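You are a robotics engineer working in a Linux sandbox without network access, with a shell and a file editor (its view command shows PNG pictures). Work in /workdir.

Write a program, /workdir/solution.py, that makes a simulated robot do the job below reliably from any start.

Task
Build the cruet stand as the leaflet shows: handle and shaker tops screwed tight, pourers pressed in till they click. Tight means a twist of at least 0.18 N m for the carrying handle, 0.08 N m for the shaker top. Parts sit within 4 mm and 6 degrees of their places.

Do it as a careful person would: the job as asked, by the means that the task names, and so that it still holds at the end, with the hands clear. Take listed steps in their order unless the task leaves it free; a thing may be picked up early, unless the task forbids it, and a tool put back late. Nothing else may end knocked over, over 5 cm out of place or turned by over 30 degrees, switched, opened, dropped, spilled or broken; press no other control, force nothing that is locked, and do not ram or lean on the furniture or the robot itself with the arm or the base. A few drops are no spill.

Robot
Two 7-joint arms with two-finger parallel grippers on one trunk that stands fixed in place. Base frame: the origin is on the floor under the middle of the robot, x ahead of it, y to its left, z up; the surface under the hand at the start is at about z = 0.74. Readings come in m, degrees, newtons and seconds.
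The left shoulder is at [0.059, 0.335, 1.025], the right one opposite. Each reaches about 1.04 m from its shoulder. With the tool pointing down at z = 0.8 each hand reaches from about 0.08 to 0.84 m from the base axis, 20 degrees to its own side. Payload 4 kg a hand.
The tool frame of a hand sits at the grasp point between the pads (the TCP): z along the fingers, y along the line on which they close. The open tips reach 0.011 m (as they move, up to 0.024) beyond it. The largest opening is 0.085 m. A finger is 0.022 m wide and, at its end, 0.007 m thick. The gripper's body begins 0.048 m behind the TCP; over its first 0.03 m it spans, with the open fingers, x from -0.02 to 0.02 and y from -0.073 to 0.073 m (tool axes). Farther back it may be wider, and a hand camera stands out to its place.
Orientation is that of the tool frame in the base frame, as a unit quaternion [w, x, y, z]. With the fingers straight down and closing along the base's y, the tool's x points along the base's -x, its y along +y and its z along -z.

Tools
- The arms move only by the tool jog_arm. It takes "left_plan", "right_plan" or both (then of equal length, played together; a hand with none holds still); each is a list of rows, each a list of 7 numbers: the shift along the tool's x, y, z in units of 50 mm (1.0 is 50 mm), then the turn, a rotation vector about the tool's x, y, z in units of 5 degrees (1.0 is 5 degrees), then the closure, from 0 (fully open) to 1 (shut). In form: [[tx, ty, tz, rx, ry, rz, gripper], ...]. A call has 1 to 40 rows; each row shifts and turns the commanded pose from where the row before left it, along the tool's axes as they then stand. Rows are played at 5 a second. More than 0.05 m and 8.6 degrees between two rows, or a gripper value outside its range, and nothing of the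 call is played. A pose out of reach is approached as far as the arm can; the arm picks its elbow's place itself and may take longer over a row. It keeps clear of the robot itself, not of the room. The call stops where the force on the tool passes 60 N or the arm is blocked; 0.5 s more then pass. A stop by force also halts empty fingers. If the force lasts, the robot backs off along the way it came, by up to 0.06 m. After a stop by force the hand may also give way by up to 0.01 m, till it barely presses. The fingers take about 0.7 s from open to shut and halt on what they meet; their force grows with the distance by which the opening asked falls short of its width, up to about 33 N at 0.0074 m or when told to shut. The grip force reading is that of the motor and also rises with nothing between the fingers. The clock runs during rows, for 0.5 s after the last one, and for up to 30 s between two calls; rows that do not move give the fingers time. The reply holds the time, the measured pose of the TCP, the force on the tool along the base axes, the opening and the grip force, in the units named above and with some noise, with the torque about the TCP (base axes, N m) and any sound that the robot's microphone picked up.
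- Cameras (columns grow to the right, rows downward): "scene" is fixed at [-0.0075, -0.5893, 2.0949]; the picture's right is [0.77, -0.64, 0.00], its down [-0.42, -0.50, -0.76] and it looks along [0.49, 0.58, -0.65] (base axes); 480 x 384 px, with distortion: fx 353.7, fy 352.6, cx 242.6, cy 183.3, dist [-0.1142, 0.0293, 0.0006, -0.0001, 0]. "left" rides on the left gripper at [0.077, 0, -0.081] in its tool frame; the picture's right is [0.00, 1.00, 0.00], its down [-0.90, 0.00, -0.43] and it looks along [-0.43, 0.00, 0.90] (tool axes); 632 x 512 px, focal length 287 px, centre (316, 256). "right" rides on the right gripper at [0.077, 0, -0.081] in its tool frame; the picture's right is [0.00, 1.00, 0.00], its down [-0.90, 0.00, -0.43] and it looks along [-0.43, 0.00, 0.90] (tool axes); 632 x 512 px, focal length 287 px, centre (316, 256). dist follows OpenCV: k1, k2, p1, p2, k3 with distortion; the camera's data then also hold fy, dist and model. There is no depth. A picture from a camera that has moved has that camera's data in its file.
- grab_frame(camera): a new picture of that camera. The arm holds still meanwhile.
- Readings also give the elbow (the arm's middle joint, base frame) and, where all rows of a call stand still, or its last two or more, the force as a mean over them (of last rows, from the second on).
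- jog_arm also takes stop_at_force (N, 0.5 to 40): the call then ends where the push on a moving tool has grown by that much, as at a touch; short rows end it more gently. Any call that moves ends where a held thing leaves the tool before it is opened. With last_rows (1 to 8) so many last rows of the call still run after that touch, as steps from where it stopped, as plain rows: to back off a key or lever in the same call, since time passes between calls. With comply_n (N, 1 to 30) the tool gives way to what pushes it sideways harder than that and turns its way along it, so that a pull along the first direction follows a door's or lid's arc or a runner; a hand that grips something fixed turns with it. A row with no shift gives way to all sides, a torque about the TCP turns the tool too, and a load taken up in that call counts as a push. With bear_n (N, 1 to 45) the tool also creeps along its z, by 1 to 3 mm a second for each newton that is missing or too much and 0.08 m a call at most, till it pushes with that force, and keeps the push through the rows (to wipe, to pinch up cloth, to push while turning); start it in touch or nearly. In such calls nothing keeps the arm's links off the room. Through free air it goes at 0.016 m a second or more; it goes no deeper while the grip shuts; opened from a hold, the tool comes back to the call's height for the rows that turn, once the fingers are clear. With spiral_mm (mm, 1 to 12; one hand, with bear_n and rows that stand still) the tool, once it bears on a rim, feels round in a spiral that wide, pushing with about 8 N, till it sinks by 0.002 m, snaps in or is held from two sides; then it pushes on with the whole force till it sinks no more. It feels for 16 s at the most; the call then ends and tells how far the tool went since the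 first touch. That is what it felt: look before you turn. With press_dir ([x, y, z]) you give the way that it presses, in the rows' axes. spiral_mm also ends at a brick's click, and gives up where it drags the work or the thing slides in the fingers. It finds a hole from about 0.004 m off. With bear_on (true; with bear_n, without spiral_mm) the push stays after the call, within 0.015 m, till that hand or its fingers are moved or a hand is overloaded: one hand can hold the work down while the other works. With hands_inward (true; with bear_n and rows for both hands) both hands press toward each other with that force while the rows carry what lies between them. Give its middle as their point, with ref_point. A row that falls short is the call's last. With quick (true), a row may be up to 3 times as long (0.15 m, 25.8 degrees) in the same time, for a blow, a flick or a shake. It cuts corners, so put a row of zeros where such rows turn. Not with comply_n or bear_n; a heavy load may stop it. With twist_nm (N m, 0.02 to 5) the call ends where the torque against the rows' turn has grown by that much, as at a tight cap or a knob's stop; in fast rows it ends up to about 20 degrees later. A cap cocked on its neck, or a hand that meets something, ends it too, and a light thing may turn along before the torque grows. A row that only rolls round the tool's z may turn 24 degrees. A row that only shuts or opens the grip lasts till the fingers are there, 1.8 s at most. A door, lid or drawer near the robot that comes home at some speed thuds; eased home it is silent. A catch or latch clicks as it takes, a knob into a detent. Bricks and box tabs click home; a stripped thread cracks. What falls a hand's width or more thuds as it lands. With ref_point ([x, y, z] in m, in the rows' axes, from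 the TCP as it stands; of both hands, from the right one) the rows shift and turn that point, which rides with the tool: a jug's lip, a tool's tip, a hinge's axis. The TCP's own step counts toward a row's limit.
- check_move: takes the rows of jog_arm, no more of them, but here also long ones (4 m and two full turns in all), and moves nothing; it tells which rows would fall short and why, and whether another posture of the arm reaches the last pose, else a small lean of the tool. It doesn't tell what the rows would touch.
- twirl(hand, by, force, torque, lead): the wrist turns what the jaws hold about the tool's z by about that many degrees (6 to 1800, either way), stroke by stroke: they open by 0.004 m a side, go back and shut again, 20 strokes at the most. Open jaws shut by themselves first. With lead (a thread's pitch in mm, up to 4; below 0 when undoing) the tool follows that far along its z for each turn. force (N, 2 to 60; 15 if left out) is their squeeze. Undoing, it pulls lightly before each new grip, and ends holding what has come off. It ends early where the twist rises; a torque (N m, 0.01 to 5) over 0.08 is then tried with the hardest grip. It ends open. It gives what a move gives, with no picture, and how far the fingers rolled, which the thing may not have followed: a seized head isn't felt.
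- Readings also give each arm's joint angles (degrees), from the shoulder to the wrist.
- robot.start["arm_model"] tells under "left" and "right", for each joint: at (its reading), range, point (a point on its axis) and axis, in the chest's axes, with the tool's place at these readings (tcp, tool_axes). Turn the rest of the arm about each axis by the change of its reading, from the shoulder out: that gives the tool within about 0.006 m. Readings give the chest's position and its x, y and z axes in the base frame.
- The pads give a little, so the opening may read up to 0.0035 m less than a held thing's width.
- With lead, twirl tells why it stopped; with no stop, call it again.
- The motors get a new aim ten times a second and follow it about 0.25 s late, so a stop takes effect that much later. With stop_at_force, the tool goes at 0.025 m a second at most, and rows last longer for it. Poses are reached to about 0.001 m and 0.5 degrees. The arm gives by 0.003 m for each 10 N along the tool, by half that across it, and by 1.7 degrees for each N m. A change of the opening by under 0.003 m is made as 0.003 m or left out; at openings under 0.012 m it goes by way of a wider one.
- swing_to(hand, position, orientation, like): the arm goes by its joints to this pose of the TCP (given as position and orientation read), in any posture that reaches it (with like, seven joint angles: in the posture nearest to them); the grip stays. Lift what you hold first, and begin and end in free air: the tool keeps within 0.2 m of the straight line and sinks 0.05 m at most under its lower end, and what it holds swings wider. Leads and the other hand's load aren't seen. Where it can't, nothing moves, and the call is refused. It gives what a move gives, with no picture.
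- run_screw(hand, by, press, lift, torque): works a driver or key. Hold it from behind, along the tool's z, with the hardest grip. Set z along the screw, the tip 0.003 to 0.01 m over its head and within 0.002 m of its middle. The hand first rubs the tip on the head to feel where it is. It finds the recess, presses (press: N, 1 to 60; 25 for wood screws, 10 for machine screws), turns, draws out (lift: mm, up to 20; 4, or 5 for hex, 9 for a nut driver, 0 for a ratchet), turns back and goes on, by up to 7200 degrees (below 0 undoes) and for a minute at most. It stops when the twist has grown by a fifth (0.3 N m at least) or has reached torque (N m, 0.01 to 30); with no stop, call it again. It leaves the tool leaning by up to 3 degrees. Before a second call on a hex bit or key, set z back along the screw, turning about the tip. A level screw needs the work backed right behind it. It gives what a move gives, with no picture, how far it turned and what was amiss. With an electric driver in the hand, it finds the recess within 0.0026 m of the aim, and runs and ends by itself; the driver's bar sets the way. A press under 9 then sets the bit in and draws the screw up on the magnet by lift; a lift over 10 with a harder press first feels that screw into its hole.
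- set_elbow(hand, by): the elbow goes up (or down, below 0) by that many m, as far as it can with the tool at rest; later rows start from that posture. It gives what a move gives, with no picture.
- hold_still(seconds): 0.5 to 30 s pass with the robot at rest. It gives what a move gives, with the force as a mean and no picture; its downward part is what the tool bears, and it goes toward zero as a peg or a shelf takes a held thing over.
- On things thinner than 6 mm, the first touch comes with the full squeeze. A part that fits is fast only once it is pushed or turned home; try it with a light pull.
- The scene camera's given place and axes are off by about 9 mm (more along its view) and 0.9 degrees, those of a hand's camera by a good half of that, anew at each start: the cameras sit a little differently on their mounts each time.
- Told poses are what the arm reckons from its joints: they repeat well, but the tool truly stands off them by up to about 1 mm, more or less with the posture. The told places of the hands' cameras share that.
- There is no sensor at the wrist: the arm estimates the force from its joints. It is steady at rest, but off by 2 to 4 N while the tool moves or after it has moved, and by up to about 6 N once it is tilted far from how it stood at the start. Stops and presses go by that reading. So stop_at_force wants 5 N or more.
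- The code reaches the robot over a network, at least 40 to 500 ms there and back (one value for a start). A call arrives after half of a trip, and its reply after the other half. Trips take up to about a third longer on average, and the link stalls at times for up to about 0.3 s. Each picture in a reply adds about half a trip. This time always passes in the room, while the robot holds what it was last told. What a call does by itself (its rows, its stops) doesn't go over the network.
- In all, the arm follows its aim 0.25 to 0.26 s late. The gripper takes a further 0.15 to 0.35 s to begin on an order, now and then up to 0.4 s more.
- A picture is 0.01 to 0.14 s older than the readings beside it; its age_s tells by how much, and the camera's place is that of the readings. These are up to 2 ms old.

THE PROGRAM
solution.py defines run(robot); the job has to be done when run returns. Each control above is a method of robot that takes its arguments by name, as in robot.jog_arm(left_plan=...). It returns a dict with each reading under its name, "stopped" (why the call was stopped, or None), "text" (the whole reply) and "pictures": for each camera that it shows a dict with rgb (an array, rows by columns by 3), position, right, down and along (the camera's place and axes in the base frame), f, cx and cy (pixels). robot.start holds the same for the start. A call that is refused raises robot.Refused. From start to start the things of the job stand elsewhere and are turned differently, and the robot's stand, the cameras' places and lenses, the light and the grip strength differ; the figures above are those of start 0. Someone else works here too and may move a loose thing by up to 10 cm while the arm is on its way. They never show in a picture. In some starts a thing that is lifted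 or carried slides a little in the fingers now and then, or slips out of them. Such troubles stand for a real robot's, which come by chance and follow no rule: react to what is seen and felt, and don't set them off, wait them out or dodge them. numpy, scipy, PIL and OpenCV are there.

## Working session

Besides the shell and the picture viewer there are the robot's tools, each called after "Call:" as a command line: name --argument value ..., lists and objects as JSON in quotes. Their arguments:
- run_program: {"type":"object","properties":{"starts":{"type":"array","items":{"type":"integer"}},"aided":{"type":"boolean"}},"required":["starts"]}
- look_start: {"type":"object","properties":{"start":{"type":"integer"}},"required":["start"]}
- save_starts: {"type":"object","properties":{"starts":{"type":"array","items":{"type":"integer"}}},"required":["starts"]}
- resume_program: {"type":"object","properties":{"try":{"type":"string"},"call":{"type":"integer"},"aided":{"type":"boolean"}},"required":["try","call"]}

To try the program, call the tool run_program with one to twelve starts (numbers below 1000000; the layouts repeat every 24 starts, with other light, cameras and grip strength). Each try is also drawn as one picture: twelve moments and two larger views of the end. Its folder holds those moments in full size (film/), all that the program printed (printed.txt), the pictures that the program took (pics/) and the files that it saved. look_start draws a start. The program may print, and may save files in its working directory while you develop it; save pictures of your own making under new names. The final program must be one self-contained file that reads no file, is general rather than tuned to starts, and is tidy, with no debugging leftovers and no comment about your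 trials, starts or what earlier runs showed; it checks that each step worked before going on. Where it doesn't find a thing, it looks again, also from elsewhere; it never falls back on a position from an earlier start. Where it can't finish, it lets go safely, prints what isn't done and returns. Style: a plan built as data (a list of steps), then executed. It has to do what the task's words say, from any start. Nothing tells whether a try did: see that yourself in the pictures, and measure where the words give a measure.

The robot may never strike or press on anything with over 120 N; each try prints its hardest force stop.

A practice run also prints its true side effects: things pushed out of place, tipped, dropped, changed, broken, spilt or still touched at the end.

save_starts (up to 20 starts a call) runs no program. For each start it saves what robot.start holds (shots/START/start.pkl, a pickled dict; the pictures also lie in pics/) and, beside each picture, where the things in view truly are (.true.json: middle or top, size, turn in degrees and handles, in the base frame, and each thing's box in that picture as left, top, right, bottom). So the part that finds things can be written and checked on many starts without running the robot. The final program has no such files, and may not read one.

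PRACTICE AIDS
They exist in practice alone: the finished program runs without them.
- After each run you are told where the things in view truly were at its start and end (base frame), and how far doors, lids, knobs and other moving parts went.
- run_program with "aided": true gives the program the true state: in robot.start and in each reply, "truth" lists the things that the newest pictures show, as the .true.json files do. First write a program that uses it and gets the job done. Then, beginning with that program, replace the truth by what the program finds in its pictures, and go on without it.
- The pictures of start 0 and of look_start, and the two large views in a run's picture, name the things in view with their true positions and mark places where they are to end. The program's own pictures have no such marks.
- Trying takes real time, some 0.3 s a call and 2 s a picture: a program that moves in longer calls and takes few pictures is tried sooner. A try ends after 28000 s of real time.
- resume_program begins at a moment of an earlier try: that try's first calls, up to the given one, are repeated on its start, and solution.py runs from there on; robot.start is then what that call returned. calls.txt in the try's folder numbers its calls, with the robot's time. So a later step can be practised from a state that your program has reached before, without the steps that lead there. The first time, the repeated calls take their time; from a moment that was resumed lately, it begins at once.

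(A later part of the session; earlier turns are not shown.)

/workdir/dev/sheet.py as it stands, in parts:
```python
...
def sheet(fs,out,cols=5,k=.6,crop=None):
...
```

Call:
run_program --starts '[1,4,5,6]' --aided true

```text
start 1: the program ran to its end; ended at 56 s after 25 calls; force stops 0; side effects: none; picture: runs/014_start1/film.png
truly, at the start (base frame, m): cruet stand middle [0.599, -0.122, 0.774], turned -8.0 degrees; holed rail middle [0.545, 0.13, 0.774], turned -90.0 degrees; green oil cruet middle [0.68, -0.53, 0.763], turned 176.0 degrees; brown vinegar cruet middle [0.703, -0.264, 0.806], turned 105.0 degrees; white salt shaker middle [0.422, -0.287, 0.756], turned 89.0 degrees; black pepper shaker middle [0.533, -0.377, 0.783], turned 68.0 degrees; blue toothpick pot middle [0.602, -0.411, 0.783], turned -108.0 degrees; carrying handle middle [0.677, 0.085, 0.772], turned 127.0 degrees; pourer middle [0.655, 0.19, 0.772], turned -90.0 degrees; pourer middle [0.548, 0.021, 0.75], turned 109.0 degrees; shaker top middle [0.587, -0.294, 0.758], turned 88.0 degrees; shaker top middle [0.658, -0.392, 0.758], turned -128.0 degrees; red drying board middle [0.6, 0.13, 0.756], turned -90.0 degrees; white cruet board middle [0.6, -0.35, 0.745], turned -90.0 degrees; cruet stand leaflet middle [0.853, -0.074, 0.873], turned -92.0 degrees; blue saucer middle [0.52, -0.7, 0.758], turned -90.0 degrees
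truly, at the end (base frame, m): cruet stand middle [0.599, -0.122, 0.774], turned -8.0 degrees; holed rail middle [0.545, 0.13, 0.774], turned -90.0 degrees; green oil cruet middle [0.68, -0.53, 0.763], turned 176.0 degrees; brown vinegar cruet middle [0.703, -0.264, 0.806], turned 105.0 degrees; white salt shaker middle [0.422, -0.287, 0.756], turned 89.0 degrees; black pepper shaker middle [0.533, -0.377, 0.783], turned 68.0 degrees; blue toothpick pot middle [0.602, -0.411, 0.783], turned -108.0 degrees; carrying handle middle [0.677, 0.085, 0.772], turned 127.0 degrees; pourer middle [0.655, 0.19, 0.772], turned -90.0 degrees; pourer middle [0.548, 0.021, 0.75], turned 109.0 degrees; shaker top middle [0.587, -0.294, 0.758], turned 88.0 degrees; shaker top middle [0.658, -0.392, 0.758], turned -128.0 degrees; white cruet board middle [0.6, -0.35, 0.745], turned -90.0 degrees; glass holder middle [0.64, -0.697, 0.775], turned -90.0 degrees; white serving board middle [0.615, -0.7, 0.745], turned -90.0 degrees; tall coffee glass middle [0.735, -0.72, 0.806], turned -90.0 degrees
truly, parts that move: cake box right lid wing turns from 90 (shut) to 0 (open) degrees: 0 at the start, 0 to 0 on the way, 0 at the end; cake box lid flap turns from 90 (shut) to 0 (open) degrees: 0 at the start, 0 to 0 on the way, 0 at the end; cake box lid turns from 90 (shut) to 0 (open) degrees: 0 at the start, 0 to 0 on the way, 0 at the end
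wall 47 9 sim 56.1 9273

start 4: the program ran to its end; ended at 62 s after 25 calls; force stops 0; side effects: none; picture: runs/014_start4/film.png
truly, at the start (base frame, m): cruet stand middle [0.568, -0.117, 0.774], turned -34.0 degrees; holed rail middle [0.595, 0.13, 0.774], turned -90.0 degrees; green oil cruet middle [0.843, -0.469, 0.762], turned 89.0 degrees; brown vinegar cruet middle [0.748, -0.322, 0.806], turned -93.0 degrees; white salt shaker middle [0.633, -0.439, 0.783], turned -31.0 degrees; black pepper shaker middle [0.662, -0.214, 0.756], turned 153.0 degrees; blue toothpick pot middle [0.682, -0.326, 0.783], turned 75.0 degrees; carrying handle middle [0.705, 0.07, 0.821], turned -90.0 degrees; pourer middle [0.557, 0.017, 0.75], turned 67.0 degrees; pourer middle [0.684, 0.016, 0.75], turned -118.0 degrees; shaker top middle [0.6, -0.359, 0.758], turned -170.0 degrees; shaker top middle [0.703, -0.41, 0.758], turned -81.0 degrees; white cruet board middle [0.65, -0.35, 0.745], turned -90.0 degrees; red drying board middle [0.65, 0.13, 0.756], turned -90.0 degrees; blue saucer middle [0.57, -0.7, 0.758], turned -90.0 degrees; glass holder middle [0.69, -0.697, 0.775], turned -90.0 degrees
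truly, at the end (base frame, m): cruet stand middle [0.568, -0.117, 0.774], turned -34.0 degrees; holed rail middle [0.595, 0.13, 0.774], turned -90.0 degrees; green oil cruet middle [0.843, -0.469, 0.762], turned 89.0 degrees; brown vinegar cruet middle [0.748, -0.322, 0.806], turned -93.0 degrees; white salt shaker middle [0.633, -0.439, 0.783], turned -31.0 degrees; black pepper shaker middle [0.662, -0.214, 0.756], turned 153.0 degrees; blue toothpick pot middle [0.682, -0.326, 0.783], turned 75.0 degrees; carrying handle middle [0.705, 0.07, 0.821], turned -90.0 degrees; pourer middle [0.557, 0.017, 0.75], turned 67.0 degrees; pourer middle [0.684, 0.016, 0.75], turned -118.0 degrees; shaker top middle [0.6, -0.359, 0.758], turned -170.0 degrees; shaker top middle [0.703, -0.41, 0.758], turned -81.0 degrees; white cruet board middle [0.65, -0.35, 0.745], turned -90.0 degrees; glass holder middle [0.69, -0.697, 0.775], turned -90.0 degrees; white serving board middle [0.665, -0.7, 0.745], turned -90.0 degrees; tall coffee glass middle [0.785, -0.72, 0.806], turned -90.0 degrees
wall 50 9 sim 61.4 9275

start 5: the program ran to its end; ended at 44 s after 25 calls; force stops 0; side effects: none; picture: runs/014_start5/film.png
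truly, at the start (base frame, m): cruet stand middle [0.634, -0.054, 0.774], turned -86.0 degrees; holed rail middle [0.595, 0.18, 0.774], turned -90.0 degrees; green oil cruet middle [0.749, -0.336, 0.806], turned -66.0 degrees; brown vinegar cruet middle [0.673, -0.13, 0.779], turned 9.0 degrees; white salt shaker middle [0.65, -0.365, 0.783], turned -90.0 degrees; black pepper shaker middle [0.566, -0.317, 0.783], turned -116.0 degrees; blue toothpick pot middle [0.681, -0.291, 0.783], turned -156.0 degrees; carrying handle middle [0.725, 0.129, 0.772], turned 134.0 degrees; pourer middle [0.64, 0.069, 0.75], turned -65.0 degrees; pourer middle [0.701, 0.071, 0.75], turned 82.0 degrees; shaker top middle [0.575, -0.26, 0.758], turned -90.0 degrees; shaker top middle [0.567, -0.205, 0.758], turned -136.0 degrees; white cruet board middle [0.65, -0.3, 0.745], turned -90.0 degrees; red drying board middle [0.65, 0.18, 0.756], turned -90.0 degrees; blue saucer middle [0.57, -0.65, 0.758], turned -90.0 degrees; glass holder middle [0.69, -0.647, 0.775], turned -90.0 degrees
truly, at the end (base frame, m): cruet stand middle [0.634, -0.054, 0.774], turned -86.0 degrees; holed rail middle [0.595, 0.18, 0.774], turned -90.0 degrees; green oil cruet middle [0.749, -0.336, 0.806], turned -66.0 degrees; brown vinegar cruet middle [0.673, -0.13, 0.779], turned 9.0 degrees; white salt shaker middle [0.65, -0.365, 0.783], turned -90.0 degrees; black pepper shaker middle [0.566, -0.317, 0.783], turned -116.0 degrees; blue toothpick pot middle [0.681, -0.291, 0.783], turned -156.0 degrees; carrying handle middle [0.725, 0.129, 0.772], turned 134.0 degrees; pourer middle [0.64, 0.069, 0.75], turned -65.0 degrees; pourer middle [0.701, 0.071, 0.75], turned 82.0 degrees; shaker top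 middle [0.575, -0.26, 0.758], turned -90.0 degrees; shaker top middle [0.567, -0.205, 0.758], turned -136.0 degrees; white cruet board middle [0.65, -0.3, 0.745], turned -90.0 degrees; glass holder middle [0.69, -0.647, 0.775], turned -90.0 degrees; blue saucer middle [0.57, -0.65, 0.758], turned -90.0 degrees; white serving board middle [0.665, -0.65, 0.745], turned -90.0 degrees
wall 39 8 sim 43.7 9275

start 6: the program ran to its end; ended at 51 s after 25 calls; force stops 0; side effects: none; picture: runs/014_start6/film.png
truly, at the start (base frame, m): cruet stand middle [0.631, -0.071, 0.774], turned 73.0 degrees; holed rail middle [0.645, 0.18, 0.774], turned -90.0 degrees; green oil cruet middle [0.678, -0.473, 0.762], turned 1.0 degrees; brown vinegar cruet middle [0.793, -0.207, 0.806], turned 176.0 degrees; white salt shaker middle [0.598, -0.17, 0.765], turned -3.0 degrees; black pepper shaker middle [0.696, -0.256, 0.783], turned 164.0 degrees; blue toothpick pot middle [0.685, -0.353, 0.783], turned 142.0 degrees; carrying handle middle [0.754, 0.081, 0.764], turned -8.0 degrees; pourer middle [0.646, 0.065, 0.75], turned -120.0 degrees; pourer middle [0.755, 0.18, 0.772], turned -90.0 degrees; shaker top middle [0.753, -0.315, 0.758], turned 89.0 degrees; shaker top middle [0.625, -0.285, 0.758], turned -20.0 degrees; white cruet board middle [0.7, -0.3, 0.745], turned -90.0 degrees; red drying board middle [0.7, 0.18, 0.756], turned -90.0 degrees; blue saucer middle [0.62, -0.65, 0.758], turned -90.0 degrees; glass holder middle [0.74, -0.647, 0.775], turned -90.0 degrees
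truly, at the end (base frame, m): cruet stand middle [0.631, -0.071, 0.774], turned 73.0 degrees; holed rail middle [0.645, 0.18, 0.774], turned -90.0 degrees; green oil cruet middle [0.678, -0.473, 0.762], turned 1.0 degrees; brown vinegar cruet middle [0.793, -0.207, 0.806], turned 176.0 degrees; white salt shaker middle [0.598, -0.17, 0.765], turned -3.0 degrees; black pepper shaker middle [0.696, -0.256, 0.783], turned 164.0 degrees; blue toothpick pot middle [0.685, -0.353, 0.783], turned 142.0 degrees; carrying handle middle [0.754, 0.081, 0.764], turned -8.0 degrees; pourer middle [0.646, 0.065, 0.75], turned -120.0 degrees; pourer middle [0.755, 0.18, 0.772], turned -90.0 degrees; shaker top middle [0.753, -0.315, 0.758], turned 89.0 degrees; shaker top middle [0.625, -0.285, 0.758], turned -20.0 degrees; white cruet board middle [0.7, -0.3, 0.745], turned -90.0 degrees; blue saucer middle [0.62, -0.65, 0.758], turned -90.0 degrees; glass holder middle [0.74, -0.647, 0.775], turned -90.0 degrees; white serving board middle [0.715, -0.65, 0.745], turned -90.0 degrees
wall 44 11 sim 50.7 9272
```

```bash
cd /workdir; ls runs/014* 
```

```text
runs/014_start1:
calls.txt
film
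film.png
pics
printed.txt
solution.py
survey.pkl

runs/014_start4:
calls.txt
film
film.png
pics
printed.txt
solution.py
survey.pkl

runs/014_start5:
calls.txt
film
film.png
pics
printed.txt
solution.py
survey.pkl

runs/014_start6:
calls.txt
film
film.png
pics
printed.txt
solution.py
survey.pkl
```

```bash
cd /workdir; ls; ls dev runs; cat dev/base.py; cat dev/kin.py; cat dev/x.py; cat dev/t8.py
```

```text
dev
pics
runs
shots
solution.py
start0
summ.py
summ2.py
v
dev:
base.py
cal0.py
kin.py
meas.py
sheet.py
t1.py
t2.py
t3.py
t4.py
t5.py
t6.py
t7.py
t8.py
x.py

runs:
003_start1
004_start16
005_start16
006_start23
007_start23
008_start23
009_start23
010_start23
011_start23
012_start23
013_start23
014_start1
014_start4
014_start5
014_start6
import numpy as np, cv2, pickle, json
from scipy.spatial.transform import Rotation as Rot
np.set_printoptions(precision=4,suppress=True,linewidth=200)
CAM=np.array([0.077,0,-0.081])
def unit(v):
    v=np.asarray(v,float); return v/np.linalg.norm(v)
def q2R(q): return Rot.from_quat([q[1],q[2],q[3],q[0]]).as_matrix()
def R2q(R):
    x,y,z,w=Rot.from_matrix(R).as_quat(); return [float(w),float(x),float(y),float(z)]
def Rz(a): return Rot.from_euler('z',a,degrees=True).as_matrix()
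def Ry(a): return Rot.from_euler('y',a,degrees=True).as_matrix()
def Rx(a): return Rot.from_euler('x',a,degrees=True).as_matrix()
DOWN=np.diag([-1.,1,-1])
def down(yaw=0,pitch=0): return Rz(yaw)@Ry(-pitch)@DOWN
class Arm:
    def __init__(s,robot,side):
        s.r=robot; s.side=side; s.last=robot.start
        s.p=np.array(robot.start[side+'_position']); s.R=q2R(robot.start[side+'_orientation']); s.g=0.
    def rows(s,p,R,g=None,step=0.045,turn=8.,n=None):
        g=s.g if g is None else g
        rv=Rot.from_matrix(s.R.T@R).as_rotvec()
        if n is None: n=int(max(1,np.ceil(np.linalg.norm(p-s.p)/step),np.ceil(np.degrees(np.linalg.norm(rv))/turn)))
        out=[];Rc=s.R.copy();d=(p-s.p)/n
        for i in range(n):
            out.append([*(Rc.T@d/0.05),*(np.degrees(rv)/n/5),g]); Rc=Rc@Rot.from_rotvec(rv/n).as_matrix()
        s.p=np.array(p,float);s.R=R.copy();s.g=g
        return [[float(x) for x in r] for r in out]
    def go(s,p=None,R=None,g=None,step=0.045,turn=8.,n=None,wait=0,**kw):
        p=s.p if p is None else np.array(p,float); R=s.R if R is None else R
        rows=s.rows(p,R,g,step,turn,n)+[[0,0,0,0,0,0,s.g]]*wait
        for i in range(0,len(rows),40):
            s.last=s.r.jog_arm(**{s.side+'_plan':rows[i:i+40]},**kw)
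            if s.last['stopped']: s.sync(); break
        return s.last
    def sync(s):
        s.p=np.array(s.last[s.side+'_position']); s.R=q2R(s.last[s.side+'_orientation'])
    def snap(s,name=None):
        o=s.r.grab_frame(camera=s.side)
        if name: pickle.dump(o,open(name+'.pkl','wb'))
        return o
class Kin:
    def __init__(self, start, side):
        m = start["arm_model"][side]
        self.zero = np.radians(m["at"])
        self.low, self.high = np.radians(m["range"]).T
        chest, axes = np.array(start["chest position"]), np.array(start["chest axes"]).T
        self.points = np.array(m["point"]) @ axes.T + chest
        self.axes = np.array([unit(axes @ a) for a in m["axis"]])
        self.tcp = axes @ m["tcp"] + chest
        self.tool = Rot.from_matrix(axes @ np.array(m["tool_axes"]).T).as_matrix()
        self.skews = [np.cross(np.eye(3), a) for a in self.axes]
        self.home = self.zero.copy()
    def forward(self, q):
        R, t = np.eye(3), np.zeros(3)
        points, axes = np.empty((7, 3)), np.empty((7, 3))
        for i, (K, angle) in enumerate(zip(self.skews, q - self.zero)):
            points[i], axes[i] = R @ self.points[i] + t, R @ self.axes[i]
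            R = R @ (np.eye(3) + np.sin(angle) * K + (1 - np.cos(angle)) * K @ K)
            t = points[i] - R @ self.points[i]
        return R @ self.tcp + t, R @ self.tool, points, axes
    def solve(self, p, R, q, pull=0.3, rounds=60):
        q = q.copy()
        for k in range(rounds):
            here, turn, points, axes = self.forward(q)
            err = np.r_[p - here, 0.3 * cv2.Rodrigues(R @ turn.T)[0].ravel()]
            J = np.vstack([np.cross(axes, here - points).T, 0.3 * axes.T])
            inv = J.T @ np.linalg.inv(J @ J.T + 2e-4 * np.eye(6))
            soft = np.clip(q, self.low + 0.5, self.high - 0.5) - q
            wish = 2*soft - np.array([0, 0, 0.5, 0, 0.2, 0, 0]) * q
            step = inv @ err + pull * (k < rounds - 10) * (wish - inv @ (J @ wish))
            q = np.clip(q + step / max(1, np.abs(step).max() / 0.4), self.low, self.high)
            if np.abs(step).max() < 1e-3: break
        return q, np.linalg.norm(err)
    def posture(self, p, R):
        best=None
        for roll in (-2.1,0,2.1):
            seed=self.zero.copy(); seed[[2,4]]=0; seed[6]=roll
            d=p-self.points[1]; seed[0]=np.arctan2(d[1],d[0])*self.axes[0][2]*self.flip()
            q,e=self.solve(p,R,seed)
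            m=np.minimum(q-self.low,self.high-q).min()
            if e<1e-3 and (best is None or m>best[0]): best=(m,q)
    def flip(self): return 1
class Hand(Arm):
    def __init__(s,robot,side):
        super().__init__(robot,side); s.k=Kin(robot.start,side)
    def swing(s,p,R):
        p=np.array(p,float)
        q=s.k.posture(p,R)
        if q is None: print('no ik',p); return None
        t=s.last['time_s']
        try: s.last=s.r.swing_to(hand=s.side,position=[float(x) for x in p],orientation=R2q(R),like=[float(x) for x in np.degrees(q)])
        except s.r.Refused as e: print('refused',e); return None
        s.p=p;s.R=R
        print(s.side,'swing',p,np.degrees(q).round(),s.last[s.side+'_joint angles'],np.array(s.last[s.side+'_position'])-p,s.last['stopped'],round(s.last['time_s']-t,1))
        return s.last
    def look(s,target,dist,yaw,elev):
        R=down(yaw,elev-25.5)
        c=np.array(target)-R@np.array([-0.43,0,0.903])*dist
        if s.swing(c-R@CAM,R): return s.snap()
STD={'stopped','text','time_s','truth','pictures','chest position','chest axes'}
def say(tag,H,o=None):
    o=o or H.last; s=H.side
    ex={k:v for k,v in o.items() if k not in STD and not k.startswith(('left','right','stopped'))}
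    print(tag,o['time_s'],o[s+'_position'],'F',o.get(s+'_mean force',o[s+'_force']),'T',o[s+'_wrist_torque'],'w',o[s+'_grip_width'],o[s+'_grasp_force'],'J7',o[s+'_joint angles'][6],'|',(o['stopped'] or '').split('): ')[-1][:70],ex or '')
def truth(H,*names):
    o=H.snap(); T={}
    for t in o['truth']: T.setdefault(t['name'],[]).append(t)
    for n in names:
        for t in T.get(n,[]):
            if t['centre'][0]<.53: print('   ',n,t['centre'],t['yaw'],t['tilt'],t['foot_top_z'])
    return T
def G(w): return float(np.clip(1-w/0.085,0,1))
def tip(w): return 0.011+np.sqrt(0.0575**2-(w/2-0.0057)**2)-0.044
def quiet(H,p,R):
    import io,contextlib
    with contextlib.redirect_stdout(io.StringIO()): o=H.swing(p,R)
    if o is None: print('swing failed',p)
def grip(H,g): H.go(g=g); return H.last
def still(H,n,**kw):
    H.last=H.r.jog_arm(**{H.side+'_plan':[[0,0,0,0,0,0,H.g]]*n},**kw); H.sync(); return H.last
def t0(robot):
    T={}
    for t in robot.start['truth']: T.setdefault(t['name'],[]).append(t)
    return T
def hands(robot):
    st=robot.start
    if 'left_position' not in st or 'arm_model' not in st:
        o=robot.hold_still(seconds=0.5)
        robot.start.update({k:v for k,v in o.items() if k not in('truth','pictures')})
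    return Hand(robot,'left'),Hand(robot,'right')
import time
VIEWS=[(0.48,0.30,1.02,10,0),(0.63,0.28,1.02,15,10),(0.65,0.33,1.0,90,0),(0.60,0.12,1.0,90,0),(0.44,0.06,0.98,170,0),(0.62,0.45,1.0,275,0)]
def run(robot):
    L,R=hands(robot); D=[]; t=time.time(); tp=0
    truth0=list(robot.start['truth'])
    quiet(R,[.42,-.42,1.05],down(-30))
    for H,s in((L,1),(R,-1)):
        for x,y,z,yaw,pitch in VIEWS:
            quiet(H,[x,s*y,z],down(s*yaw,pitch)); t1=time.time(); o=H.snap(); tp+=time.time()-t1
            p=o['pictures'][H.side]; truth0+=o['truth']
            D.append(dict(side=H.side,pic={k:v for k,v in p.items() if k!='rgb'},read={k:v for k,v in H.last.items() if k.startswith(H.side)}))
    th={(t['name'],tuple(t['centre'])):t for t in truth0}
    pickle.dump(dict(views=D,truth=list(th.values())),open('survey.pkl','wb'))
    print('wall',round(time.time()-t),round(tp),'sim',R.last['time_s'],round(t%10000))
```

```bash
cd /workdir; cat dev/cal0.py; cat dev/meas.py; cat dev/sheet.py; cat summ2.py; cat runs/014_start*/printed.txt; ls runs/014_start1 runs/014_start1/pics
```

```text
import sys,glob,json,time
sys.path.insert(0,'/workdir/dev')
from base import *
from scipy.optimize import least_squares
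def load(f):
    j=json.load(open(f[:-4]+'.json')); j['rgb']=cv2.imread(f)[:,:,::-1].copy(); return j
def pose(p):
    R=np.array([p['right'],p['down'],p['along']]).T
    u,_,vt=np.linalg.svd(R); return u@vt,np.array(p['position'])
def calib(pics,verbose=True,fitf=False):
    sift=cv2.SIFT_create(1500,contrastThreshold=0.015)
    F=[]
    for p in pics:
        g=cv2.cvtColor(p['rgb'],cv2.COLOR_RGB2GRAY)
        m=np.full(g.shape,255,np.uint8); m[300:,:220]=0; m[300:,410:]=0; m[430:]=0
        k,d=sift.detectAndCompute(g,m)
        uv=np.array([q.pt for q in k])+0.5
        F.append((np.c_[(uv-[p['cx'],p['cy']])/p['f'],np.ones(len(uv))],d))
    P=[pose(p) for p in pics]
    bf=cv2.BFMatcher(); I=[];J=[];A=[];B=[]
    for i in range(len(pics)):
        for j in range(i):
            if np.linalg.norm(P[i][1]-P[j][1])<0.03: continue
            for a,b in bf.knnMatch(F[i][1],F[j][1],2):
                if a.distance<0.7*b.distance: I.append(i);J.append(j);A.append(F[i][0][a.queryIdx]);B.append(F[j][0][a.trainIdx])
    I,J,A,B=map(np.array,(I,J,A,B)); Rs=np.array([p[0] for p in P]);Cs=np.array([p[1] for p in P])
    def geo(x):
        R=Rs@Rot.from_rotvec(x[:3]).as_matrix();C=Cs+Rs@x[3:6]
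        k=np.array([1+x[6],1+x[6],1]) if fitf else 1
        o=np.array([x[7],x[8],0]) if fitf else 0
        a=np.einsum('nij,nj->ni',R[I],A*k+o);b=np.einsum('nij,nj->ni',R[J],B*k+o)
        a/=np.linalg.norm(a,axis=1)[:,None];b/=np.linalg.norm(b,axis=1)[:,None]
        n=np.cross(a,b);nn=np.linalg.norm(n,axis=1);t=C[J]-C[I]
        s=np.einsum('ni,ni->n',np.cross(t,b),n)/nn**2;u=np.einsum('ni,ni->n',np.cross(t,a),n)/nn**2
        return 287*np.einsum('ni,ni->n',t,n)/nn/np.hypot(s,u),C[I]+a*s[:,None]
    x=np.zeros(9 if fitf else 6)
    for th in (20,4,2):
        e,X=geo(x);ok=(abs(e)<th)&(X[:,2]>0.7)&(X[:,2]<1.0)
        x=least_squares(lambda x:geo(x)[0][ok],x,loss='cauchy',f_scale=th/4,x_scale=.01).x
    e,X=geo(x)
    if verbose: print(len(e),ok.sum(),'rot',np.degrees(x[:3]),'t',x[3:]*1000,'med',np.median(abs(e[ok])),'z',np.percentile(X[ok,2],[10,30,50]))
    return x
if __name__=='__main__':
  for h in('left','right'):
    pics=[load(f) for f in sorted(glob.glob(f'runs/005_start16/pics/*{h}.png'))[1:]]
    t=time.time();calib(pics);print(time.time()-t)
    calib(pics,fitf=True)
    calib(pics[::2]);calib(pics[1::2]);calib(pics[:5])
import sys; sys.path.insert(0,'/workdir/dev')
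from cal0 import *
def views(run,hand,sel=None):
    fs=sorted(glob.glob(f'/workdir/runs/{run}_*/pics/*{hand}.png'))[1:]
    pics=[load(f) for f in fs]
    x=calib(pics[:sel])
    out={}
    for f,p in zip(fs,pics):
        R,C=pose(p); p['R']=R@Rot.from_rotvec(x[:3]).as_matrix(); p['C']=C+R@x[3:6]
        out[int(f.split('/')[-1][:3])]=p
    return out
def proj(p,X):
    c=(X-p['C'])@p['R']; return c[...,:2]/c[...,2:]*p['f']+[p['cx']-.5,p['cy']-.5]
def rect(p,o,ex,ey,x0,x1,y0,y1,k=5,grid=10,gain=1):
    xs=np.arange(x0,x1,1/k);ys=np.arange(y1,y0,-1/k)
    X=np.array(o)+xs[None,:,None]*1e-3*np.array(ex)+ys[:,None,None]*1e-3*np.array(ey)
    uv=proj(p,X).astype(np.float32)
    im=cv2.remap(p['rgb'],uv[...,0],uv[...,1],cv2.INTER_CUBIC)[:,:,::-1].copy()
    im=(255*(im/255.)**(1/gain)).astype(np.uint8)
    ov=im.copy()
    for x in range(int(np.ceil(x0/grid))*grid,x1,grid):
        u=int(round((x-x0)*k));cv2.line(ov,(u,0),(u,len(ys)),(0,255,0),1);cv2.putText(im,str(x),(u-8,12),0,.35,(0,255,255),1)
    for y in range(int(np.ceil(y0/grid))*grid,y1,grid):
        v=int(round((y1-y)*k));cv2.line(ov,(0,v),(len(xs),v),(0,255,0),1);cv2.putText(im,str(y),(0,v+3),0,.35,(0,255,255),1)
    return cv2.addWeighted(im,.75,ov,.25,0)
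def hcat(ims):
    h=max(i.shape[0] for i in ims); return np.hstack([cv2.copyMakeBorder(i,0,h-i.shape[0],0,4,0) for i in ims])
def vcat(ims):
    w=max(i.shape[1] for i in ims); return np.vstack([cv2.copyMakeBorder(i,0,4,0,w-i.shape[1],0) for i in ims])
import cv2,glob,numpy as np,sys
def sheet(fs,out,cols=5,k=.6,crop=None):
    ims=[cv2.imread(f) for f in fs]
    if crop: ims=[i[crop[1]:crop[3],crop[0]:crop[2]] for i in ims]
    ims=[cv2.resize(i,None,fx=k,fy=k,interpolation=cv2.INTER_AREA if k<1 else cv2.INTER_CUBIC) for i in ims]
    h=max(i.shape[0] for i in ims);w=max(i.shape[1] for i in ims)
    ims=[cv2.copyMakeBorder(i,0,h-i.shape[0],0,w-i.shape[1],0) for i in ims]
    for i,f in zip(ims,fs): cv2.putText(i,f.split('/')[-1][:-4],(5,16),0,.5,(0,255,255),1,cv2.LINE_AA)
    while len(ims)%cols: ims.append(ims[0]*0)
    cv2.imwrite(out,np.vstack([np.hstack(ims[i:i+cols]) for i in range(0,len(ims),cols)]))
if __name__=='__main__':
    d=glob.glob(f'/workdir/runs/{sys.argv[1]}_*')[0]
    fs=[f for f in sorted(glob.glob(d+'/pics/*.png')) if '/000_' not in f]
    a,b=int(sys.argv[2]),int(sys.argv[3])
    print(len(fs))
    sheet(fs[a:b],'/workdir/v/b.png',int(sys.argv[4]) if len(sys.argv)>4 else 5,float(sys.argv[5]) if len(sys.argv)>5 else .6, tuple(map(int,sys.argv[6].split(','))) if len(sys.argv)>6 else None)
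import json,pickle,collections
A=collections.defaultdict(list)
for s in range(24):
    th={}
    for c in ('scene','left','right'):
        for t in json.load(open(f'shots/{s}/pics/000_{c}.true.json'))['things']:
            th[(t['name'],tuple(t['centre']))]=t
    for t in th.values():
        A[t['name']].append((s,t))
for n,l in A.items():
    if n in('blue saucer','glass holder','shaker top'): 
        print(n,len(l),set((t['tilt'],t['centre'][2]) for s,t in l)); continue
    print(n, set(tuple(t['size']) for s,t in l))
    print('  '+' | '.join(f"{s}:{t['centre'][0]:.2f},{t['centre'][1]:.2f}"+(f",{t['centre'][2]:.3f} y{t['yaw']:.0f} t{t['tilt']}" if t['tilt'] else (f" y{t['yaw']:.0f}" if 'stand' in n or 'board' in n else '')) for s,t in l))
wall 47 9 sim 56.1 9273
wall 50 9 sim 61.4 9275
wall 39 8 sim 43.7 9275
wall 44 11 sim 50.7 9272
runs/014_start1:
calls.txt
film
film.png
pics
printed.txt
solution.py
survey.pkl

runs/014_start1/pics:
000_left.json
000_left.png
000_right.json
000_right.png
000_scene.json
000_scene.png
004_left.json
004_left.png
006_left.json
006_left.png
009_left.json
009_left.png
011_left.json
011_left.png
014_left.json
014_left.png
016_left.json
016_left.png
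019_right.json
019_right.png
021_right.json
021_right.png
024_right.json
024_right.png
026_right.json
026_right.png
029_right.json
029_right.png
031_right.json
031_right.png
```

```bash
cd /workdir; python3 -c "
import sys,glob; sys.path.insert(0,'dev')
from sheet import sheet
sheet([f for f in sorted(glob.glob('runs/014_start5/pics/*.png')) if 'scene' not in f][2:],'v/b.png',4,.75)
"; python3 summ2.py; cat runs/014_start5/calls.txt
```

```text
cruet stand {(0.16, 0.12, 0.068)}
  0:0.64,0.03 y74 | 1:0.60,-0.12 y-8 | 2:0.64,-0.01 y-178 | 3:0.64,0.07 y13 | 4:0.57,-0.12 y-34 | 5:0.63,-0.05 y-86 | 6:0.63,-0.07 y73 | 7:0.59,-0.09 y-142 | 8:0.64,-0.01 y-5 | 9:0.60,-0.07 y45 | 10:0.64,-0.02 y-79 | 11:0.65,-0.01 y163 | 12:0.65,-0.02 y-91 | 13:0.59,-0.03 y108 | 14:0.69,-0.07 y-138 | 15:0.60,0.04 y-23 | 16:0.55,-0.03 y-1 | 17:0.64,-0.06 y-142 | 18:0.67,0.05 y-51 | 19:0.64,0.04 y-78 | 20:0.61,0.07 y95 | 21:0.57,-0.02 y33 | 22:0.72,0.10 y-78 | 23:0.68,0.07 y180
holed rail {(0.16, 0.12, 0.008)}
  0:0.64,0.25 | 1:0.55,0.13 | 2:0.61,0.21 | 3:0.59,0.28 | 4:0.59,0.13 | 5:0.59,0.18 | 6:0.65,0.18 | 7:0.55,0.13 | 8:0.56,0.23 | 9:0.59,0.18 | 10:0.57,0.21 | 11:0.59,0.23 | 12:0.65,0.23 | 13:0.59,0.23 | 14:0.59,0.18 | 15:0.55,0.28 | 16:0.55,0.23 | 17:0.55,0.18 | 18:0.59,0.28 | 19:0.61,0.28 | 20:0.59,0.32 | 21:0.59,0.23 | 22:0.65,0.33 | 23:0.59,0.28
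green oil cruet {(0.046, 0.046, 0.112)}
  0:0.78,-0.24 | 1:0.68,-0.53,0.763 y176 t90 | 2:0.73,-0.33 | 3:0.47,-0.22,0.762 y-88 t92 | 4:0.84,-0.47,0.762 y89 t92 | 5:0.75,-0.34 | 6:0.68,-0.47,0.762 y1 t92 | 7:0.71,-0.41 | 8:0.68,-0.29 | 9:0.75,-0.34 | 10:0.80,-0.32,0.762 y90 t92 | 11:0.69,-0.43,0.762 y-5 t92 | 12:0.90,-0.35,0.762 y-94 t92 | 13:0.76,-0.28 | 14:0.74,-0.37 | 15:0.80,-0.27,0.762 y96 t92 | 16:0.67,-0.32 | 17:0.70,-0.33 | 18:0.82,-0.37,0.762 y-176 t92 | 19:0.65,-0.27 | 20:0.73,-0.20 | 21:0.74,-0.34 | 22:0.89,-0.30,0.762 y-90 t92 | 23:0.84,-0.27,0.762 y93 t92
brown vinegar cruet {(0.046, 0.046, 0.112)}
  0:0.78,-0.15 | 1:0.70,-0.26 | 2:0.73,-0.20 | 3:0.77,-0.12 | 4:0.75,-0.32 | 5:0.67,-0.13,0.779 y9 t71 | 6:0.79,-0.21 | 7:0.69,-0.53,0.763 y179 t90 | 8:0.68,-0.20 | 9:0.75,-0.25 | 10:0.72,-0.24 | 11:0.79,-0.07,0.763 y-2 t90 | 12:0.78,-0.20 | 13:0.77,-0.16 | 14:0.83,-0.33,0.762 y89 t92 | 15:0.68,-0.15 | 16:0.69,-0.22 | 17:0.68,-0.22 | 18:0.77,-0.14 | 19:0.76,-0.12 | 20:0.75,-0.08 | 21:0.74,-0.19 | 22:0.90,-0.06,0.762 y89 t92 | 23:0.76,-0.17
white salt shaker {(0.033, 0.033, 0.066)}
  0:0.69,-0.28 | 1:0.42,-0.29,0.756 y89 t90 | 2:0.62,-0.34 | 3:0.67,-0.34,0.756 y7 t90 | 4:0.63,-0.44 | 5:0.65,-0.36 | 6:0.60,-0.17,0.765 y-3 t72 | 7:0.69,-0.20,0.756 y176 t90 | 8:0.71,-0.40,0.756 y0 t90 | 9:0.62,-0.44,0.756 y179 t90 | 10:0.50,-0.22 | 11:0.74,-0.22 | 12:0.70,-0.32 | 13:0.66,-0.32 | 14:0.64,-0.39 | 15:0.57,-0.29 | 16:0.60,-0.32 | 17:0.64,-0.45,0.756 y-179 t90 | 18:0.67,-0.28 | 19:0.72,-0.35,0.756 y179 t90 | 20:0.77,-0.30,0.756 y-3 t90 | 21:0.64,-0.34 | 22:0.70,-0.21 | 23:0.55,-0.18
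black pepper shaker {(0.033, 0.033, 0.066)}
  0:0.69,-0.14 | 1:0.53,-0.38 | 2:0.64,-0.12,0.756 y2 t90 | 3:0.58,-0.10 | 4:0.66,-0.21,0.756 y153 t90 | 5:0.57,-0.32 | 6:0.70,-0.26 | 7:0.60,-0.28 | 8:0.53,-0.21 | 9:0.67,-0.20 | 10:0.70,-0.12,0.762 y2 t79 | 11:0.69,-0.18 | 12:0.72,-0.19 | 13:0.68,-0.17 | 14:0.62,-0.21 | 15:0.62,-0.11 | 16:0.63,-0.20 | 17:0.56,-0.35 | 18:0.65,-0.14 | 19:0.66,-0.19 | 20:0.68,-0.12 | 21:0.72,-0.28 | 22:0.72,-0.08 | 23:0.69,-0.14
blue toothpick pot {(0.028, 0.028, 0.066)}
  0:0.70,-0.20 | 1:0.60,-0.41 | 2:0.66,-0.25 | 3:0.72,-0.23 | 4:0.68,-0.33 | 5:0.68,-0.29 | 6:0.69,-0.35 | 7:0.64,-0.37 | 8:0.60,-0.20 | 9:0.56,-0.33 | 10:0.59,-0.18 | 11:0.67,-0.23 | 12:0.68,-0.25 | 13:0.62,-0.23 | 14:0.60,-0.28 | 15:0.64,-0.23 | 16:0.51,-0.15 | 17:0.52,-0.28 | 18:0.57,-0.18 | 19:0.58,-0.10 | 20:0.62,-0.16 | 21:0.65,-0.25 | 22:0.61,-0.08 | 23:0.65,-0.20
carrying handle {(0.03, 0.03, 0.127)}
  0:0.74,0.24,0.772 y-144 t88 | 1:0.68,0.09,0.772 y127 t88 | 2:0.76,0.17,0.765 y-172 t96 | 3:0.71,0.24,0.771 y130 t88 | 4:0.70,0.07 | 5:0.72,0.13,0.772 y134 t88 | 6:0.75,0.08,0.764 y-8 t78 | 7:0.66,0.07 | 8:0.66,0.11,0.753 y85 t88 | 9:0.71,0.18,0.772 y-112 t88 | 10:0.69,0.12,0.764 y-155 t79 | 11:0.72,0.17,0.772 y24 t88 | 12:0.74,0.20,0.772 y-107 t88 | 13:0.69,0.26,0.772 y-100 t88 | 14:0.76,0.07,0.754 y-58 t88 | 15:0.65,0.26,0.772 y69 t88 | 16:0.68,0.18,0.772 y150 t88 | 17:0.68,0.13,0.772 y-59 t88 | 18:0.72,0.18,0.764 y-88 t78 | 19:0.74,0.23,0.772 y-129 t88 | 20:0.73,0.26,0.766 y-41 t95 | 21:0.69,0.19,0.772 y-98 t88 | 22:0.75,0.27,0.772 y141 t88 | 23:0.70,0.22
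pourer {(0.021, 0.021, 0.052)}
  0:0.72,0.35 | 0:0.74,0.29 | 1:0.66,0.19 | 1:0.55,0.02,0.750 y109 t90 | 2:0.70,0.29 | 2:0.71,0.23 | 3:0.70,0.34 | 3:0.70,0.28 | 4:0.56,0.02,0.750 y67 t90 | 4:0.68,0.02,0.750 y-118 t90 | 5:0.64,0.07,0.750 y-65 t90 | 5:0.70,0.07,0.750 y82 t90 | 6:0.65,0.07,0.750 y-120 t90 | 6:0.76,0.18 | 7:0.66,0.19 | 7:0.66,0.13 | 8:0.68,0.08,0.750 y-36 t90 | 8:0.67,0.24 | 9:0.70,0.24 | 9:0.58,0.07,0.750 y81 t90 | 10:0.68,0.28 | 10:0.68,0.22 | 11:0.70,0.30 | 11:0.58,0.11,0.750 y-110 t90 | 12:0.76,0.29 | 12:0.56,0.10,0.750 y58 t90 | 13:0.64,0.12,0.750 y83 t90 | 13:0.70,0.12,0.750 y65 t90 | 14:0.64,0.07,0.750 y90 t90 | 14:0.70,0.18 | 15:0.66,0.34 | 15:0.52,0.17,0.750 y88 t90 | 16:0.66,0.29 | 16:0.68,0.12,0.750 y-100 t90 | 17:0.66,0.24 | 17:0.67,0.07,0.750 y63 t90 | 18:0.70,0.28 | 19:0.72,0.34 | 19:0.72,0.28 | 20:0.70,0.38 | 20:0.76,0.15,0.750 y-56 t90 | 21:0.70,0.29 | 21:0.59,0.12,0.750 y-106 t90 | 22:0.76,0.37 | 22:0.76,0.31 | 23:0.73,0.17,0.750 y66 t90 | 23:0.70,0.28
shaker top 48 {(0, 0.758)}
red drying board {(0.19, 0.24, 0.032)}
  0:0.69,0.27 y-68 | 1:0.60,0.13 y-90 | 2:0.66,0.22 y-77 | 3:0.65,0.28 y-90 | 4:0.65,0.13 y-90 | 5:0.65,0.18 y-90 | 6:0.70,0.18 y-90 | 7:0.60,0.13 y-90 | 8:0.62,0.23 y-88 | 9:0.65,0.18 y-90 | 10:0.62,0.22 y-87 | 11:0.64,0.23 y-89 | 12:0.70,0.23 y-90 | 13:0.65,0.23 y-90 | 14:0.65,0.18 y-90 | 15:0.60,0.28 y-90 | 16:0.60,0.23 y-90 | 17:0.60,0.18 y-90 | 18:0.65,0.28 y-90 | 19:0.66,0.28 y-89 | 20:0.64,0.32 y-90 | 21:0.65,0.23 y-90 | 22:0.70,0.32 y-97 | 23:0.65,0.28 y-90
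white cruet board {(0.2, 0.24, 0.01)}
  0:0.70,-0.20 y-88 | 1:0.60,-0.35 y-90 | 2:0.66,-0.25 y-88 | 3:0.67,-0.19 y-87 | 4:0.65,-0.35 y-90 | 5:0.65,-0.30 y-90 | 6:0.70,-0.30 y-90 | 7:0.60,-0.35 y-90 | 8:0.60,-0.25 y-90 | 9:0.65,-0.30 y-90 | 10:0.60,-0.25 y-90 | 11:0.65,-0.25 y-90 | 12:0.70,-0.25 y-90 | 13:0.65,-0.25 y-91 | 14:0.63,-0.30 y-89 | 15:0.60,-0.20 y-90 | 16:0.60,-0.25 y-90 | 17:0.60,-0.30 y-90 | 18:0.65,-0.20 y-90 | 19:0.65,-0.20 y-90 | 20:0.65,-0.15 y-90 | 21:0.65,-0.25 y-90 | 22:0.70,-0.15 y-90 | 23:0.65,-0.20 y-90
blue saucer 16 {(0, 0.758)}
cruet stand leaflet {(0.42, 0.193, 0.265)}
  1:0.85,-0.07 y-92 | 8:0.87,0.10 y-89 | 14:0.92,0.03 y-92 | 16:0.86,0.04 y-92 | 18:0.91,0.15 y-93
glass holder 10 {(0, 0.775)}
1 3.3 s swing_to
2 5.5 s swing_to
3 5.5 s grab_frame
4 7.2 s swing_to
5 7.3 s grab_frame
6 11.3 s swing_to
7 11.4 s grab_frame
8 13.4 s swing_to
9 13.5 s grab_frame
10 19.0 s swing_to
11 19.1 s grab_frame
12 22.8 s swing_to
13 22.8 s grab_frame
14 25.0 s swing_to
15 25.1 s grab_frame
16 26.8 s swing_to
17 26.9 s grab_frame
18 31.6 s swing_to
19 31.7 s grab_frame
20 34.4 s swing_to
21 34.4 s grab_frame
22 39.9 s swing_to
23 40.0 s grab_frame
24 43.7 s swing_to
25 43.7 s grab_frame
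```

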